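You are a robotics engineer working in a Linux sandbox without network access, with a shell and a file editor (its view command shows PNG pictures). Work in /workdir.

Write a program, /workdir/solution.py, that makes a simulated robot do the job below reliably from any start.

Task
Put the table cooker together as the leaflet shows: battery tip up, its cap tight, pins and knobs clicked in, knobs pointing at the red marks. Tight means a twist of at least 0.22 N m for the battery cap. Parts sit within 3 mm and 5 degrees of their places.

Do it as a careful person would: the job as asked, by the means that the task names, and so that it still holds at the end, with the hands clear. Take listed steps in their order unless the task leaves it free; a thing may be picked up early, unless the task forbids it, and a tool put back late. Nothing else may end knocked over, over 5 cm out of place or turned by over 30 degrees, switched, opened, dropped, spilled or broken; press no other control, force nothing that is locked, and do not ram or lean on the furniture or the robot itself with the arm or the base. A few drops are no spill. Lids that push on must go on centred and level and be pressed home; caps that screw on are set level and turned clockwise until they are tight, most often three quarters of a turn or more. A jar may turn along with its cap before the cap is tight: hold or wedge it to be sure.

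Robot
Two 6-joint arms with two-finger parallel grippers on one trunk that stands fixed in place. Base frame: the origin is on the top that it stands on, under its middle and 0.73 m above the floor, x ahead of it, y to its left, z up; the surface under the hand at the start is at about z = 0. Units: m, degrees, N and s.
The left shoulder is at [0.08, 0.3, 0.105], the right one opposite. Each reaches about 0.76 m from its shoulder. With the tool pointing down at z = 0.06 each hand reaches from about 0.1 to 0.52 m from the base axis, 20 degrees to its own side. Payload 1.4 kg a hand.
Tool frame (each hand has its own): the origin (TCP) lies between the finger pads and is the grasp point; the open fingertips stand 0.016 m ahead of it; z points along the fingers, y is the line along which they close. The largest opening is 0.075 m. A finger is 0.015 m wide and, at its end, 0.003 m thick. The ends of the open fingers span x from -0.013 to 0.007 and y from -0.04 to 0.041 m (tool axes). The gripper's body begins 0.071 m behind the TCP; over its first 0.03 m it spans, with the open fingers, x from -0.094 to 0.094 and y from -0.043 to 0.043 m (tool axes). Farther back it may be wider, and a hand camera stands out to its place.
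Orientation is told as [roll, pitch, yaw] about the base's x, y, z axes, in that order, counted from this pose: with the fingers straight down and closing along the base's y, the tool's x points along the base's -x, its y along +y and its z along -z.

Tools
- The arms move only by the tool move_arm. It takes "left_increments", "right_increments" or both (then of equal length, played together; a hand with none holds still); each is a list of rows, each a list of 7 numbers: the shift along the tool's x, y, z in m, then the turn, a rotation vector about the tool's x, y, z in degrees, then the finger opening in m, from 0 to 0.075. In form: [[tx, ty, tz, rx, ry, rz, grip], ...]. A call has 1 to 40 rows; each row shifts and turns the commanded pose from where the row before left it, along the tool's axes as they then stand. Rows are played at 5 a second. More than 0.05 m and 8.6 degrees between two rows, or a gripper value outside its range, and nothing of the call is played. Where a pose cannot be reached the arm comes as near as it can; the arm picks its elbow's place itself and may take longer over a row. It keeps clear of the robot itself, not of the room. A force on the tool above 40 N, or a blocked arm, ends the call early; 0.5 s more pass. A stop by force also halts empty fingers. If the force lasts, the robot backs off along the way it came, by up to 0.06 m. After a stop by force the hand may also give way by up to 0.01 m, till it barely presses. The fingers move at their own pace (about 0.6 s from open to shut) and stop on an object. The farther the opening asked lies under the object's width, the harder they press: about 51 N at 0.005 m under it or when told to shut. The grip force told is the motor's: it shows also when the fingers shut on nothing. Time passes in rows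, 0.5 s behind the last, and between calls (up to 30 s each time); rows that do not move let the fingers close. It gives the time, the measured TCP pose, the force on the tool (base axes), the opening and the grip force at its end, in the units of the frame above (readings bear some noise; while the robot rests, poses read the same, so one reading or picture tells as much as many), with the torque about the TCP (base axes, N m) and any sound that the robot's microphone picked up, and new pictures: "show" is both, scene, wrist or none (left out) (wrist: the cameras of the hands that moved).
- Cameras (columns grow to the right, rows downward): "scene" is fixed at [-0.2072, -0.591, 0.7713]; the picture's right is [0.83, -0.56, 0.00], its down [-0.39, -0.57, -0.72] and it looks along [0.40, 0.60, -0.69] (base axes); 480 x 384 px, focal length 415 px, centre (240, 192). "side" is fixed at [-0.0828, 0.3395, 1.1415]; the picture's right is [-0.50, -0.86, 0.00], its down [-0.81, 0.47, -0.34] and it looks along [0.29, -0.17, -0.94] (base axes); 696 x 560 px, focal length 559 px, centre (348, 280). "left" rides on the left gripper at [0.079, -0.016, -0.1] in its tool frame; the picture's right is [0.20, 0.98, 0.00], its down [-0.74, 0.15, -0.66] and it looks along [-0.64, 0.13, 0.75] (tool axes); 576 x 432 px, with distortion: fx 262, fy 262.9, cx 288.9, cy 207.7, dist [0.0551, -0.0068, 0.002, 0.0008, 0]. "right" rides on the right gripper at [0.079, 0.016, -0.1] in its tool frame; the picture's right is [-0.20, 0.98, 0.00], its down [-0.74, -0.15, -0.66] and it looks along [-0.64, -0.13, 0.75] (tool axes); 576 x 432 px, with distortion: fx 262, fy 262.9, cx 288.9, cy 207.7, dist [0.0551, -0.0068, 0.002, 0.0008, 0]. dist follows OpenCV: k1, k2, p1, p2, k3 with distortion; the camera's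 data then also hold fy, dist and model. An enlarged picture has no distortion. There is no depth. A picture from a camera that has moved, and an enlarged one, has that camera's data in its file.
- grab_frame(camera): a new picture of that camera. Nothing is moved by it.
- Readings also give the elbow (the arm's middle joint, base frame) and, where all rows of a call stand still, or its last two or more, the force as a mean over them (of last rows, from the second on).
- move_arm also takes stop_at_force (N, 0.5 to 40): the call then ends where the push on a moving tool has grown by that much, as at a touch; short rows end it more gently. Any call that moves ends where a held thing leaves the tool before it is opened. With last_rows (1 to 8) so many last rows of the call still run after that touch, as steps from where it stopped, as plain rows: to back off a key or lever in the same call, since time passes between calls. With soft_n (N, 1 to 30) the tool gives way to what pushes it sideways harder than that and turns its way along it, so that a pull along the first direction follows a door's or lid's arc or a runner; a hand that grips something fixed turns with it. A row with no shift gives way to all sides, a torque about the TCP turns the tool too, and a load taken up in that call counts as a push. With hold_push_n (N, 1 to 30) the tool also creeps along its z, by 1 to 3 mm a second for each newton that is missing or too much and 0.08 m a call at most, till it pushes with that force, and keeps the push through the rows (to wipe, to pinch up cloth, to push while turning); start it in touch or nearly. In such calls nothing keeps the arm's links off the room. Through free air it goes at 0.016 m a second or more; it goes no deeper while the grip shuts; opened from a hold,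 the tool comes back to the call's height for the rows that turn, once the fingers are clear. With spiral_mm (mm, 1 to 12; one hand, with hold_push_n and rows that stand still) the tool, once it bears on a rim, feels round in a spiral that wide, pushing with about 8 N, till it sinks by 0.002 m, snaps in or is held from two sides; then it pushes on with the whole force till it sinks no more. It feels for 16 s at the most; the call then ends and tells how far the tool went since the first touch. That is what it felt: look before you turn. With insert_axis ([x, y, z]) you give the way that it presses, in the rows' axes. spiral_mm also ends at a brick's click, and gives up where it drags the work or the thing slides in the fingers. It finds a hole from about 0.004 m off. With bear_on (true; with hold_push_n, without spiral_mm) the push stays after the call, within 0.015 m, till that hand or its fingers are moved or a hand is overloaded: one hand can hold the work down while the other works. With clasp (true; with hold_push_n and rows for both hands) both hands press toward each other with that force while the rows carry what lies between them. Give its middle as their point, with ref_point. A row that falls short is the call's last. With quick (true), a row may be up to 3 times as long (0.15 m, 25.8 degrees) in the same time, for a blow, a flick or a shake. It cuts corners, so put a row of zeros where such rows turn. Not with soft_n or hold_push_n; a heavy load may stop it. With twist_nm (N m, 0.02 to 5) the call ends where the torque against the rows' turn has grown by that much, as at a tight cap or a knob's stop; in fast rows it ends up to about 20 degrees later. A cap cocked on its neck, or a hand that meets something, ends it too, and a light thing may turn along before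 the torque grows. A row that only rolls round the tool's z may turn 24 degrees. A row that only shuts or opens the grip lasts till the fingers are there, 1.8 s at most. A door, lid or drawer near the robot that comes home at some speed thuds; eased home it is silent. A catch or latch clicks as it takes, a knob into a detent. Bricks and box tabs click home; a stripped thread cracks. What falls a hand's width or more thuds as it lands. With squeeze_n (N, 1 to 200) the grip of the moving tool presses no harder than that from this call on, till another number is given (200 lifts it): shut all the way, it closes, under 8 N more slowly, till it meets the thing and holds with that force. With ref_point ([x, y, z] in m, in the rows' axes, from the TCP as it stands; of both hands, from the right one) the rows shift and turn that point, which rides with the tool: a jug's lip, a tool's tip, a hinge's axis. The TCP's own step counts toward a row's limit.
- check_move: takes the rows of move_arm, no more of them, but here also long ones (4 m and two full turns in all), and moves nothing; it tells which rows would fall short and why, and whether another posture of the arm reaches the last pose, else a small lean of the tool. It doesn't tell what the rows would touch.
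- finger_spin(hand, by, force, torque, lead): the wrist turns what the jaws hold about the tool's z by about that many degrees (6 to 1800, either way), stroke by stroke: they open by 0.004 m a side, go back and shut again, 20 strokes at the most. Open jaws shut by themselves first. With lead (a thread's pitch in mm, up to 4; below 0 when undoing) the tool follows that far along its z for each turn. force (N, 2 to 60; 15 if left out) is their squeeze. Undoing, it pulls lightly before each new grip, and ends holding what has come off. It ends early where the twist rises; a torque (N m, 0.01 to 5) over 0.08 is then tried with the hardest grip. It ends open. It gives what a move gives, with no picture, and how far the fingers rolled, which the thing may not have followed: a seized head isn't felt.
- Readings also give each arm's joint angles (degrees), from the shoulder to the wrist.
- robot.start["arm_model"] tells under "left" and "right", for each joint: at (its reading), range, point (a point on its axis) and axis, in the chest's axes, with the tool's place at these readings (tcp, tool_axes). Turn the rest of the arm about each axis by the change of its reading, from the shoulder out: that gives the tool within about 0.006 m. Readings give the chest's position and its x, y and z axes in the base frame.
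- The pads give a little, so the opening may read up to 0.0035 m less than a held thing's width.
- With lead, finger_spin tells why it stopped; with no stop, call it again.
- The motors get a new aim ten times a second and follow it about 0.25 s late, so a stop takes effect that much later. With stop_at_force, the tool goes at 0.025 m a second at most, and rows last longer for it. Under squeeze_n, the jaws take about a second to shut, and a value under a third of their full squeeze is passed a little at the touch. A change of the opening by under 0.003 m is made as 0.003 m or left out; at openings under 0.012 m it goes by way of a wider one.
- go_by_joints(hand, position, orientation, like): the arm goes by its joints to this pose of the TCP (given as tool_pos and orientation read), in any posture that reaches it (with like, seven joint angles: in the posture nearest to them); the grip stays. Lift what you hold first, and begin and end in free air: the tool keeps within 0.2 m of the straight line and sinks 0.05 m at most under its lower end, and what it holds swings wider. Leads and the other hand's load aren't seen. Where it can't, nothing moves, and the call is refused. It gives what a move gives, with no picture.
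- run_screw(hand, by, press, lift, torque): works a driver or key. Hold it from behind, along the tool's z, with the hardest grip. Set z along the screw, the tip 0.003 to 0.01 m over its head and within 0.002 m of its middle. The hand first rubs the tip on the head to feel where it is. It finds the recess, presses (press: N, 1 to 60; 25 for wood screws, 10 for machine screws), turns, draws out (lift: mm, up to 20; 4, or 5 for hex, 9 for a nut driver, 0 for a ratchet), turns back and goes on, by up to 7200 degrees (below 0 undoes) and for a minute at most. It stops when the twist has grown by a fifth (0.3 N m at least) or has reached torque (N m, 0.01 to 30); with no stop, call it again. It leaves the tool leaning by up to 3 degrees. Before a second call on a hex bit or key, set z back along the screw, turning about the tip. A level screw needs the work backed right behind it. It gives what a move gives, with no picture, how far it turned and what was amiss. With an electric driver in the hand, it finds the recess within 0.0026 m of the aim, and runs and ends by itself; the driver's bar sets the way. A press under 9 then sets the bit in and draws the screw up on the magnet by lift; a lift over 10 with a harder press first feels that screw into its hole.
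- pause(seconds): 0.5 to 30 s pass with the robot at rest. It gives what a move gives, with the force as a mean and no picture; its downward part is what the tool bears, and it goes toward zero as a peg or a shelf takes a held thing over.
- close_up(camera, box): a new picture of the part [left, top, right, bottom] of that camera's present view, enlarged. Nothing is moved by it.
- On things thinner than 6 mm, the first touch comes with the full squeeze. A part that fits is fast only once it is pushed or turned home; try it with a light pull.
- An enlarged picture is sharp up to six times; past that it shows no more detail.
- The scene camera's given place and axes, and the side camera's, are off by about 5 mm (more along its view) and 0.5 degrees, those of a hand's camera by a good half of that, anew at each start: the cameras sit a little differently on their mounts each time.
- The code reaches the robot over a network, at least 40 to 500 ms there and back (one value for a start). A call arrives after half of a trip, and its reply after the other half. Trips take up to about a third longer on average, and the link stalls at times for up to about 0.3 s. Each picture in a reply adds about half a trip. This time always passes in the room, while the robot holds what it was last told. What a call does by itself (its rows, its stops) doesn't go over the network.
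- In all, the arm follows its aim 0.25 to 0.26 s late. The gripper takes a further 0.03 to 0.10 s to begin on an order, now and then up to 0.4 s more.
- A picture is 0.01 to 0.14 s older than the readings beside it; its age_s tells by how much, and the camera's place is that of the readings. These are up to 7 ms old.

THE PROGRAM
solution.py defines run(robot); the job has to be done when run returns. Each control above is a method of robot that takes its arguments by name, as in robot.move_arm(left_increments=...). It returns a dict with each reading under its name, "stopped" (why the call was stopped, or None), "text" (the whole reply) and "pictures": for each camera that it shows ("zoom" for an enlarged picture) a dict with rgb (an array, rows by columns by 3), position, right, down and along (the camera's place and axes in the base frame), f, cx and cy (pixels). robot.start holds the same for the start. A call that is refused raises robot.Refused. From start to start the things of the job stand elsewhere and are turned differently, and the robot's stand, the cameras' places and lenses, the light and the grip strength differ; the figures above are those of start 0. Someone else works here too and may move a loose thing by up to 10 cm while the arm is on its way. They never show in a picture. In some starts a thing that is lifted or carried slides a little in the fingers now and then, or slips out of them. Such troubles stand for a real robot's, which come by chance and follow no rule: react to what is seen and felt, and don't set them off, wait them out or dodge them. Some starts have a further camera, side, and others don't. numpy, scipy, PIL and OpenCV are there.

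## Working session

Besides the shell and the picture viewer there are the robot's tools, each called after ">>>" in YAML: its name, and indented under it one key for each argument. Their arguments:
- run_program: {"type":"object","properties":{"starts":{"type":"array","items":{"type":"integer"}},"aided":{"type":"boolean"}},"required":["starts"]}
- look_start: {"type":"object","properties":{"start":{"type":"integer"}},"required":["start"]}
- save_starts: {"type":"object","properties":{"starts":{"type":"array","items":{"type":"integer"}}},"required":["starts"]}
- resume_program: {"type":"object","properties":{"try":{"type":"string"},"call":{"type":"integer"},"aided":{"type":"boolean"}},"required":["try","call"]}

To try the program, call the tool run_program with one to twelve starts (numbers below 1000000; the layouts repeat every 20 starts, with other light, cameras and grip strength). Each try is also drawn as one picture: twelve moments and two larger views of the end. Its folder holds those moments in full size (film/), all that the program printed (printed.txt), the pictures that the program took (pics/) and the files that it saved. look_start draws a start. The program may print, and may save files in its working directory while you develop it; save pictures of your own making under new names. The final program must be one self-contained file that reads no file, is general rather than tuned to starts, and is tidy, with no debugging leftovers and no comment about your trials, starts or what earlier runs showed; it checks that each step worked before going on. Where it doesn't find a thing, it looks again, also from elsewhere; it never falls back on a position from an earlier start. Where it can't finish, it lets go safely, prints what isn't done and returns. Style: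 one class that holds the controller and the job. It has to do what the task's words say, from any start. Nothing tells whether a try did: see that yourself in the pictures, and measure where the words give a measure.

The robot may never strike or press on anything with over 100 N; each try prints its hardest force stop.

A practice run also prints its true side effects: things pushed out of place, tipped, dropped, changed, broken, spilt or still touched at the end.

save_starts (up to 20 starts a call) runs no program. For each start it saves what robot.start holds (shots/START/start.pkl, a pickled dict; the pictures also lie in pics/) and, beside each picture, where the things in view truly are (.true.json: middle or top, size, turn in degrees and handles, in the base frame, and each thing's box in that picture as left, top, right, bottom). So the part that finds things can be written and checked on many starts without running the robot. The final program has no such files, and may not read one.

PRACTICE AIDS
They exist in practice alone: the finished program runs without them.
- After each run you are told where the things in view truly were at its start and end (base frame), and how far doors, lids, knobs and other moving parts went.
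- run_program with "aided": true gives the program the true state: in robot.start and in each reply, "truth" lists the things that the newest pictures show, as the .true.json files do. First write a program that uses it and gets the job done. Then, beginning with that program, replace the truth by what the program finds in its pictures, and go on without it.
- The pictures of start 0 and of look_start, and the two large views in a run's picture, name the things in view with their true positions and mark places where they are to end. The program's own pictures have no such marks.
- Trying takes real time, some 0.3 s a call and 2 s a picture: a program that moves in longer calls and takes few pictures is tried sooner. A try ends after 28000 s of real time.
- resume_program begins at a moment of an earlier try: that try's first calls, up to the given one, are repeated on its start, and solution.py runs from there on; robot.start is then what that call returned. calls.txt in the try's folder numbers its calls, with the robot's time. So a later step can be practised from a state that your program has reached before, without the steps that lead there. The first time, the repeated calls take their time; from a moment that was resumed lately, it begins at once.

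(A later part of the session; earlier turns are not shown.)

View /tmp/a.png

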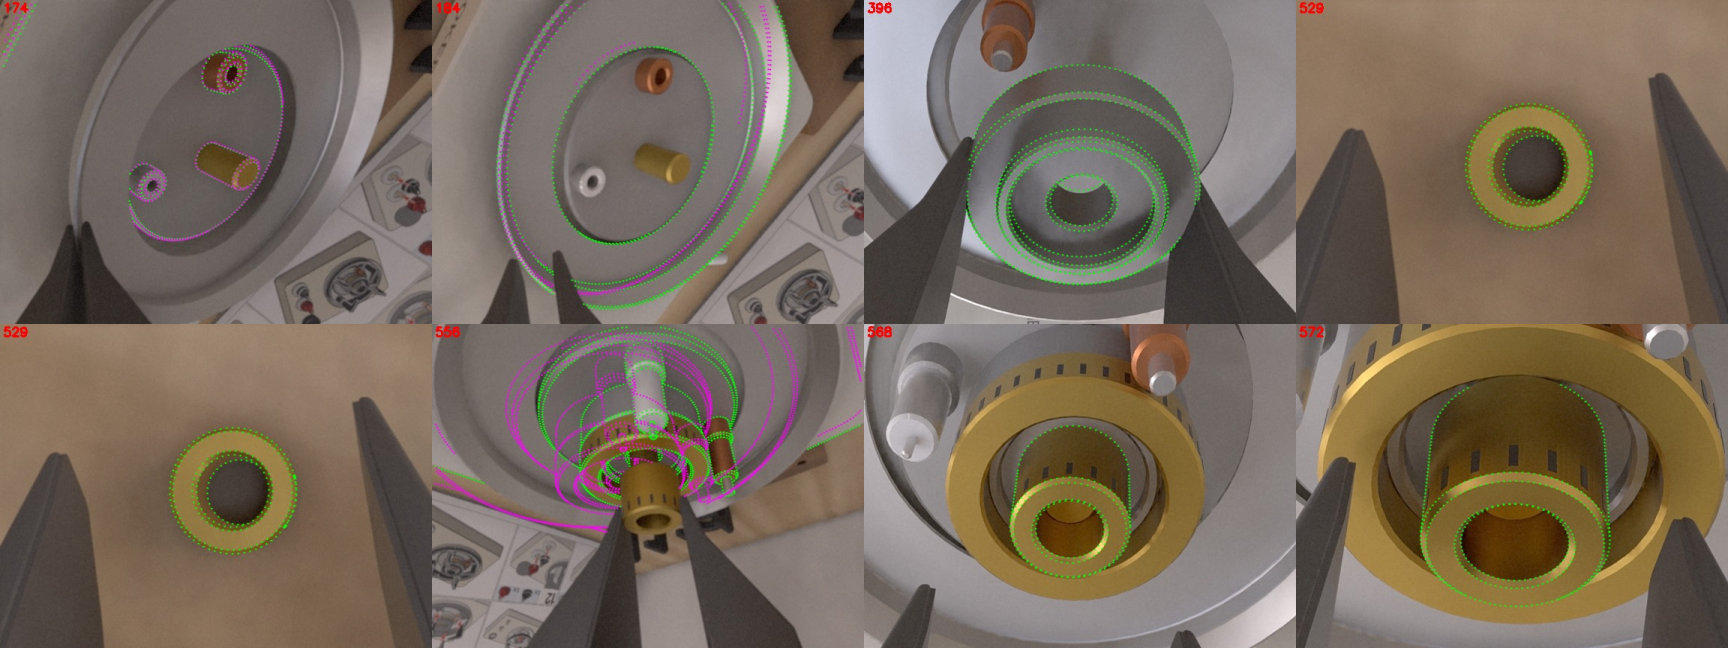

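```bash
cd /workdir/dev; wc -l src/*.py job.py; cat cfg.json
```

```text
   164 src/1_base.py
   208 src/2_solids.py
   308 src/3_shapes.py
   143 src/4_vision.py
   129 src/5_colour.py
   374 src/6_class.py
   182 src/7_survey.py
   183 src/8_search.py
   209 src/9a_plan.py
   443 src/9b_handle.py
  2343 job.py
  4686 total
{"limit":5000,
 "110":{"only":[0,8,9,10,11,12],"drop":["pot rest"],"go_on":1,"limit":4200},
 "112":{"only":[0,8,9,10,11,12],"drop":["pot rest"],"go_on":1,"limit":4200},
 "114":{"only":[0,1,3,5,7,8,13,14,16,17],"drop":["drip pan","copper pin","burner head","crown","crown cover","wind guard","battery","cap","collar","black knob"],"go_on":1,"limit":4500}}
```

```bash
cd /workdir/dev; cat src/9b_handle.py
```

```text
    # ------------------------------------------------------------ measuring at close range

    def zoom(self, arm, kind, T, margin):
        """An enlarged view of a thing and its surroundings."""
        around = margin * np.vstack([np.eye(3), -np.eye(3)])
        return self.picture(arm, (apply(T, SKINS[kind][:, :3])[:, None] + around).reshape(-1, 3))

    def sight_part(self, arm, part, T, reach):
        """Where a loose part that should be near T is; None if it is not there."""
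        doubt = None
        if part.kind == 'pot rest' and T[2, 2] > .99:
            # A standing rest shows only its edge, so its distance is taken from what it stands in.
            T, doubt = self.sight_seat(arm, part.T, part.kind), spread(.4, 2)
        elif part.kind == 'pot rest' and abs(T[2, 1]) < .9999:
            doubt = spread(6, 5, pose(p=middle_of(part.kind)))
        view = self.zoom(arm, part.kind, T, reach)
        found = self.match(view, part.kind, look_alikes(part.kind, T), reach, self.scenery(arm, [part]), doubt)
        return found.T if found.score > RECOGNISED else None

    def sight_load(self, arm):
        """Measure how the part sits in the fingers, where it may have swung or slid."""
        kind, pads = arm.part.kind, shift(z=.012)
        view = self.zoom(arm, kind, self.tool(arm) @ arm.hold, .014)
        tool, hand = self.tool(arm), self.scenery(arm, [arm.part])[-1:]
        doubt = (spread(.5, (3, 6, 1.5), inv(arm.anchor) @ pads)
                 + spread((0, 0, 1.2), 0, pose((tool @ arm.anchor)[:3, :3].T)))
        found = self.match(view, kind, [tool @ arm.anchor], .008, hand, doubt)
        if found.score < .75:
            drop, roll, pitch = np.array(list(product(range(0, 19, 3), (-8, 0, 8), range(-24, 25, 8)))).T
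            slips = raised(tool, -drop * MM) @ pads @ turn(0, roll * DEG) @ turn(1, pitch * DEG) @ inv(pads)
            again = self.match(view, kind, slips @ arm.anchor, .003, hand, doubt)
            found = again if again.merit > found.merit + .045 else found
        if found.score < RECOGNISED:
            raise RuntimeError(f'the {kind} is not in the hand as it should be')
        if apart(kind, tool @ arm.anchor, found.T, 2 * MM, 4 * DEG):
            arm.anchor = inv(tool) @ found.T
            found = fit(view, SHAPES[kind], found.T, found.T, doubt, hand, (2, 1.5, 1.3))
        arm.hold = inv(tool) @ found.T

    def sight_seat(self, arm, seat, kind):
        """Where a seat is, as this camera sees the cooker or the rack and what is already on it."""
        def together(things):
            return [s for thing in things for s in moved(SHAPES[thing.kind], inv(base.T) @ thing.T)]

        if kind == 'pot rest' and seat[2, 3] < .03:
            base = self.rack
            built = hosts = [base] + [part for part in self.things() if part.kind == kind and part.T[2, 2] > .99
                                      and norm((part.T - base.T)[:3, 3]) < 2 * RACK_PITCH]
        else:
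            # Pan, guard, rests and cap have play, so the last word goes to what holds the part.
            base = self.cooker
            built = [base] + [part for part in self.parts if part.done]
            hosts = [thing for thing in built
                     if (thing.kind == 'wind guard' if kind == 'pot rest' else thing.kind not in LOOSE + ('cap',))]
        view = self.zoom(arm, kind, seat, max(.075 - np.ptp(SKINS[kind][:, 0]) / 2, .015))
        solids, scenery, frame = together(built), self.scenery(arm, built), inv(base.T) @ seat
        starts = [T for _, T in slide(view, solids, base.T, .07 * view.f[0], scenery, count=2)] + [base.T, *base.seen]
        rough = max((fit(view, solids, T, base.T, spread((5, 5, 2), (.35, .35, 1), frame), scenery, (7, 5, 3, 2, 1.3))
                     for T in starts), key=lambda f: f.score, default=None)
        if not rough or rough.score < .35:
            raise RuntimeError(f'the seat of the {kind} is not to be seen')
        base.seen = [rough.T]
        scenery.append((together(without(built, hosts)), rough.T))
        doubt = spread((1, 1, .4), (.15, .15, .7), frame)
        return fit(view, together(hosts), rough.T, rough.T, doubt, scenery, (4, 3, 2, 1.3, 1)).T @ frame

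    # ------------------------------------------------------------ picking up

    def hover(self, move, tools):
        """Bring the open fingers over the first of some tool poses, all of which must be in reach."""
        arm, arm.grip = move.arm, move.grasp.opening
        if not self.travel(arm, inverse(arm.root, raised(tools[0], move.source.rise))[0], 4, tools):
            raise RuntimeError(f'the {arm.side} arm cannot get to the {move.source.part.name}')

    def approach(self, move):
        """Bring the open fingers round a part; gives its pose as it is seen from there, or None if things have moved."""
        arm, part, rise = move.arm, move.source.part, move.source.rise
        tool = inv(part.T) @ move.take @ move.grasp.T
        self.hover(move, [part.T @ tool])
        seen = self.sight_part(arm, part, part.T, .022)
        if self.has_moved(part, part.T, seen) or self.hemmed_in(move, laid_down(part.kind, seen), tool):
            return None
        self.settle(arm, raised(seen @ tool, .65 * rise), 2 * MM, 2)
        if norm(self.settle(arm, raised(seen @ tool, 2 * MM), 2.5 * MM, 2)[:3]) > 5 * MM:
            raise RuntimeError(f'the fingers do not get round the {part.name}')
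        earlier, seen = seen, self.sight_part(arm, part, seen, .008)
        if self.has_moved(part, earlier, seen):
            self.withdraw(arm, rise)
            return None
        self.settle(arm, seen @ tool, .8 * MM, 3)
        return seen

    def hemmed_in(self, move, seen, tool):
        """Measure the loose parts beside the fingers' way from the same place; tells whether they block it."""
        def gap(other):
            return (distance(SHAPES[other.kind], apply(inv(other.T), balls[:, :3])) - balls[:, 3]).min()

        arm, part = move.arm, move.source.part
        balls = np.vstack(place_balls(raised(seen @ tool, np.linspace(0, move.source.rise, 9)), hand_balls(arm.grip)))
        near = [other for other in self.things([part]) if other.kind in LOOKS and not other.done and gap(other) < .012]
        for other in near:
            found = self.sight_part(arm, other, other.T, .018)
            other.T = other.T if found is None else laid_down(other.kind, found)
        blocked = any(gap(other) < -self.daring - MM for other in near)
        part.T = seen if blocked else part.T
        return blocked

    def has_moved(self, part, expected, seen):
        """Whether a part is gone from where it was expected, which is then noted."""
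        if seen is not None and not apart(part.kind, expected, seen, .014, 8 * DEG):
            return False
        part.last, part.T, part.done = expected, None if seen is None else laid_down(part.kind, seen), False
        return True

    def close_on(self, arm, grasp):
        """Shut the fingers, and make sure that they have met the part."""
        self.set_grip(arm, 0)
        if not -4 * MM < self.opening(arm) - grasp.width < 2 * MM:
            raise RuntimeError('the fingers have missed the part')

    def pick(self, move):
        """Take a part as planned; tells whether it was there."""
        arm, part, grasp = move.arm, move.source.part, move.grasp
        seen = self.approach(move)
        if seen is None:
            return False
        hold = inv(self.tool(arm)) @ seen @ inv(part.T) @ move.take
        self.close_on(arm, grasp)
        arm.part, arm.grasp = part, grasp
        arm.hold = arm.anchor = shift(y=-(hold @ grasp.T)[1, 3]) @ hold
        self.withdraw(arm, move.source.rise)
        self.sight_load(arm)
        return True

    def withdraw(self, arm, rise):
        """Lift the held part straight up, or draw the open fingers off it."""
        tool = self.tool(arm)
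        self.ease(arm, shift(z=rise) @ tool if arm.part else raised(tool, rise), speed=.04, rows=3)

    # ------------------------------------------------------------ putting down and putting in

    def put(self, move):
        """Bring the held part to its planned place and let go of it there."""
        arm, part = move.arm, move.arm.part
        move = self.carry(move)
        if move.target.role == 'stage':
            self.set_down(arm, move.put)
        else:
            self.insert(arm, move.put)
        part.T, part.done = move.put, part.kind in PINS + KNOBS and move.final
        self.let_go(arm)
        self.withdraw(arm, move.target.rise)
        if move.target.role == 'seat' and not part.done:
            part.done = self.check_seat(arm, part) and move.final

    def carry(self, move):
        """Bring the held part over its place, planning anew if it has slid or the way is barred; gives the move."""
        def has_slid():
            return apart(arm.part.kind, inv(move.grasp.T), arm.hold, 5 * MM, 6 * DEG)

        arm, arrived = move.arm, True
        for _ in range(5):
            if has_slid() or not arrived:
                move = self.plan_held(arm, move.final)
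            tool = move.put @ inv(arm.hold)
            arrived = self.travel(arm, inverse(arm.root, shift(z=move.target.rise) @ tool)[0], 4, [tool])
            if arrived:
                self.sight_load(arm)
                if not has_slid():
                    return move
        raise RuntimeError(f'the {arm.part.name} cannot be brought to its place')

    def height(self, arm, place):
        """How far the held part is above a place."""
        return (self.tool(arm) @ arm.hold - place)[2, 3]

    def lower(self, arm, place, height, **options):
        """Aim the held part at a height above a place; tells how high it stays."""
        self.ease(arm, shift(z=height) @ place @ inv(arm.hold), **options)
        return self.height(arm, place)

    def set_down(self, arm, place):
        """Lower the held part until the table bears it."""
        self.settle(arm, shift(z=.012) @ place @ inv(arm.hold), 1.5 * MM, 2)
        for height in np.arange(6, -20, -4) * MM:
            if self.lower(arm, place, height, rows=5) > height + 2.5 * MM:
                return

    def relax(self, arm):
        """Take the strain off the hand."""
        self.move(arm, interpolate(arm.aim, arm.reading + arm.sag, .01, 3 * DEG))

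    def let_go(self, arm):
        self.relax(arm)
        self.set_grip(arm, arm.grasp.release)
        arm.part = None

    def insert(self, arm, seat):
        """Line the held part up over its seat and ease it home."""
        kind = arm.part.kind
        engage, home, push = FITS[kind] * np.array([MM, MM, 1])
        seen, self.snapped = self.sight_seat(arm, seat, kind), False
        self.lower(arm, seen, engage + .018, speed=.05, rows=3)
        for attempt in range(4):
            self.settle(arm, shift(z=engage + 6 * MM) @ seen @ inv(arm.hold), 1.5 * MM, 2)
            self.sight_load(arm)
            seen = self.sight_seat(arm, seat, kind)
            self.settle(arm, shift(z=engage + 3 * MM) @ seen @ inv(arm.hold), .6 * MM)
            height = self.feed(arm, seen, engage, min(home, engage / 2))
            if height < home and (not push or self.press(arm, push + 5 * attempt)) or push and self.snapped:
                return
            if abs(height - engage) < 6 * MM:
                self.touch_up(arm, engage - height)
            self.lower(arm, seen, engage + 6 * MM, speed=.03, rows=1)
        raise RuntimeError(f'the {kind} does not go in')

    def touch_up(self, arm, rise):
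        """Slide the held part's estimate along the line of sight to the height that was felt."""
        ray = (arm.hold - arm.mount)[:3, 3]
        arm.hold = arm.anchor = pose(p=ray * rise / (self.tool(arm)[2, :3] @ ray)) @ arm.hold

    def feed(self, arm, seat, engage, sunk):
        """Ease the held part down, feeling round once where it is held up too high; tells how high it stays."""
        height, felt = self.lower(arm, seat, engage - 2 * MM, speed=.012, rows=7), arm.part.kind == 'cap'
        for _ in range(10):
            aim = max(height - (2 * MM if height > engage - 4 * MM else .015), -MM)
            before, height = height, self.lower(arm, seat, aim, speed=.015, rows=7, force=3)
            stalled = before - height < .8 * MM
            if height < min(sunk, 1.2 * MM) and arm.part.kind != 'cap' or stalled and (felt or height < sunk):
                break
            if stalled:
                height, felt = self.feel_round(arm, seat, height), True
        return height

    def feel_round(self, arm, seat, height):
        """Tap lightly along a widening spiral until the part sinks."""
        for turns in np.linspace(0, 1, 25) + [[0], [1], [2]]:
            path = (.8 + .8 * turns) * MM * np.array([np.cos(2 * np.pi * turns), np.sin(2 * np.pi * turns)])
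            self.jiggle(arm, shift(*path, height) @ seat @ inv(arm.hold), np.full(len(turns), 2.5), 2)
            if self.height(arm, seat) < height - 1.5 * MM:
                break
        return self.height(arm, seat)

    def press(self, arm, push):
        """Push the held part straight down, harder and harder; tells whether it has snapped in."""
        for force in np.arange(8, min(push, 33) + 1, 5):
            aim = arm.reading + arm.sag + self.lead(arm, force)
            if self.snapped or not self.play(arm, np.vstack([interpolate(arm.aim, aim, .008, 2.5 * DEG)[1:], aim])):
                break
        self.relax(arm)
        return self.snapped

    def sight_seated(self, arm, part):
        """Where a part that was put in is, as seen against its seat; None if it is not there."""
        seat = self.sight_seat(arm, part.T, part.kind)
        view, drift = self.zoom(arm, part.kind, seat, .012), seat @ inv(part.T)
        scenery = [(S, drift @ T) for S, T in self.scenery(arm, [part])[:-1]] + self.scenery(arm)[-1:]
        doubt = spread((.4, .4, 2) if part.kind == 'pot rest' else 2, 3)
        found = self.match(view, part.kind, [seat], .008, scenery, doubt)
        # One picture tells distance poorly, so a small error along the line of sight does not count.
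        expected, seen = [apply(T, middle_of(part.kind)) - view.T[:3, 3] for T in (seat, found.T)]
        back = expected / norm(expected) * np.clip(norm(expected) - norm(seen), -.008, .004)
        return inv(drift) @ pose(p=back) @ found.T if found.score > RECOGNISED else None

    def check_seat(self, arm, part):
        """Whether a part that was put in sits right, if need be by a look from elsewhere; if not, note where it is."""
        slack, found = 1.6 if part.kind in ('battery', 'cap') else 1, None
        for again in (False, True):
            with suppress(RuntimeError):
                found = self.sight_seated(again and self.look_at(apply(part.T, middle_of(part.kind))) or arm, part)
            if found is not None and not apart(part.kind, part.T, found, slack * 2.7 * MM, slack * 4 * DEG):
                part.T = upright(found, part.T[2, 3]) if part.kind in LOOSE else part.T
                return True
        part.last, part.T = part.T, found
        return False

    # ------------------------------------------------------------ screwing the cap down

    def tighten(self, move):
        """Screw the cap down; one that jams early or never takes is left loose, to be set on anew."""
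        arm, cap, rise = move.arm, move.source.part, move.source.rise
        self.hover(move, cap.T @ move.arc[[0, -1]])
        move.neck = self.sight_seat(arm, cap.T, cap.kind)
        self.settle(arm, raised(move.neck @ move.arc[0], .65 * rise), 2 * MM, 2)
        self.ease(arm, move.neck @ move.arc[0], speed=.04, rows=3)
        resisted = self.screw(move, move.arc, CAP_TWIST, CAP_TURNS)
        self.cap_tight = cap.done = resisted and self.cap_turns > .75
        if resisted and not self.cap_tight:
            self.screw(move, move.arc[::-1], 2 * CAP_TWIST, -.25)
        self.cap_turns = 0
        self.withdraw(arm, rise)

    def screw(self, move, arc, twist, goal):
        """Turn the cap about its neck, stroke by stroke, up to a count of turns; tells whether it held out before."""
        arm, cap, resisted = move.arm, move.source.part, 0
        while resisted < 2 and self.cap_turns / goal < 1:
            self.regrip(move, arc)
            start = self.tool(arm)
            if not self.sweep(arm, move.neck @ arc, 2, twist_nm=twist) and 'torque' not in str(self.reply['stopped']):
                raise RuntimeError('the hand was held up in turning the cap')
            turned = -yaw_of(self.tool(arm) @ inv(start))
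            resisted = resisted + 1 if self.reply['stopped'] and abs(turned) < 12 * DEG else 0
            self.cap_turns += turned / (2 * np.pi)
            cap.T = pose(cap.T[:3, :3], (self.cooker.T @ cap.seat)[:3, 3] - Z * CAP_PITCH * np.clip(self.cap_turns, 0, 2))
            self.relax(arm)
            self.set_grip(arm, move.grasp.opening)
        return resisted == 2

    def regrip(self, move, arc):
        """Take the open fingers back to the start of a stroke and shut them on the cap, centred on its neck."""
        arm, cap = move.arm, move.source.part
        place = norm(offset(self.tool(arm), move.neck @ arc)[:, 3:], axis=1).argmin()
        if place > 3:
            self.sweep(arm, move.neck @ arc[place::-3])
        for _ in range(3):
            self.settle(arm, move.neck @ arc[0], MM, 2)
            earlier, move.neck = move.neck, self.sight_seat(arm, cap.T, cap.kind)
            if norm((move.neck - earlier)[:2, 3]) < MM:
                break
        self.close_on(arm, move.grasp)

    # ------------------------------------------------------------ the job

    def recover(self):
        """After a mishap: note what was lost, get clear, and put down what is still held."""
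        for arm in self.arms:
            if arm.part and self.opening(arm) < max(arm.grasp.width - 4 * MM, .8 * MM):
                arm.part.last, arm.part.T, arm.part = self.tool(arm) @ arm.hold, None, None
            if not self.parked(arm):
                with suppress(RuntimeError):
                    self.relax(arm)
                    if not arm.part and not arm.grip:
                        self.set_grip(arm, min(self.opening(arm) + .012, OPEN))
                    self.withdraw(arm, .03)
            if arm.part:
                self.put(self.plan_held(arm, False))

    def over_cooker(self, point):
        return distance(SHAPES['cooker'], apply(inv(self.cooker.T), np.r_[point[:2], TOP * MM][None]))[0] < .02

    def search_cooker(self, part):
        """Look for a part that was lost over the cooker, where it was and on the cooker's top."""
        spot = np.r_[part.last[:2, 3], TOP * MM]
        if self.over_cooker(spot) and (arm := self.look_at(spot)):
            guesses = [part.last, *(shift(*spot) @ lying_poses(part.kind))]
            view = self.zoom(arm, part.kind, guesses[1], .05)
            found = self.match(view, part.kind, guesses, .045, self.scenery(arm), first_sight=True)
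            part.T = laid_down(part.kind, found.T) if found.merit > .6 else None

    def search_rest(self, part, point):
        """Look for a pot rest round a point, whether it stands in a slot or has fallen."""
        spot = shift(*point[:2], self.over_cooker(point) * TOP * MM + .018)
        if not (arm := self.look_at(spot[:3, 3])):
            return
        view, scenery = self.zoom(arm, part.kind, spot @ lying_poses(part.kind)[0], .06), self.scenery(arm)
        slots = [site.T for site in self.stages(part) if norm((site.T - spot)[:2, 3]) < .05]
        finds = [self.match(view, part.kind, guesses, reach, scenery, spread(25, 8), True)
                 for guesses, reach in ((spot @ leaning_poses(part.kind), .06), (slots, .014)) if len(guesses)]
        found = max(finds, key=lambda f: f.merit)
        if found.merit > .55:
            part.T = next((T for T in slots if not apart(part.kind, T, found.T, .017, 7 * DEG)),
                          laid_down(part.kind, found.T))

    def find_again(self, part):
        """Look for a part that is not where it was, first round its last place."""
        last = part.last[:3, 3] if part.last is not None else None
        for radius in (0, .07, .12):
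            if part.kind == 'pot rest' and last is not None:
                for T in turn(2, np.arange(0, 360, 45 if radius else 120) * DEG):
                    if part.T is None:
                        self.search_rest(part, last + radius * T[:3, 0])
            elif last is not None:
                self.search_cooker(part)
                self.search(np.exp(-norm((CELLS - last)[..., :2], axis=2) / (.06 + radius)) + 1e-3, [part])
            else:
                self.search(np.ones(CELLS.shape[:2]), [part])
            if part.T is not None:
                return
        raise LookupError(f'the {part.name} is nowhere to be seen')

    def advance(self, part):
        """Take a part one move nearer to its seat, or screw it down there."""
        if part.T is None:
            self.find_again(part)
        move = self.plan_turning(part) if part.done else self.plan(part)
        twin = move.source.part
        if twin.kind == part.kind:
            twin.T, part.T, move.source.part = part.T, twin.T, part
        try:
            if part.done:
                self.tighten(move)
            elif self.pick(move):
                self.put(move)
        except RuntimeError:
            move.source.part.setbacks[move.choice] += 2
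            raise

    def finished(self, part):
        return part.done and (part.kind != 'cap' or self.cap_tight)

    def fit_part(self, part):
        """Get one part to its seat, trying again where something goes amiss."""
        trouble = 'it does not sit right'
        if part.kind == 'pot rest':
            self.choose_seat(part)
        for _ in range(16):
            try:
                if any(arm.part for arm in self.arms):
                    self.recover()
                self.advance(part)
            except RuntimeError as mishap:
                trouble = mishap
                with suppress(RuntimeError):
                    self.recover()
            if self.finished(part):
                return
        raise RuntimeError(f'the {part.name} could not be fitted: {trouble}')

    def clear_hands(self):
        """Put down what is still held and draw both hands away."""
        for arm in self.arms:
            if arm.part:
                with suppress(RuntimeError):
                    self.recover()
            with suppress(RuntimeError):
                self.park(arm)

    def run(self):
        try:
            self.prepare()
            self.survey()
            for part in self.parts:
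                self.fit_part(part)
        except (RuntimeError, LookupError) as trouble:
            print(f'Stopped: {trouble}.')
        self.clear_hands()
        left_over = [part.name for part in self.parts if not self.finished(part)]
        print('Not done: ' + ', '.join(left_over) + '.' if left_over else 'The cooker is put together.')


def run(robot):
    CookerJob(robot).run()
```

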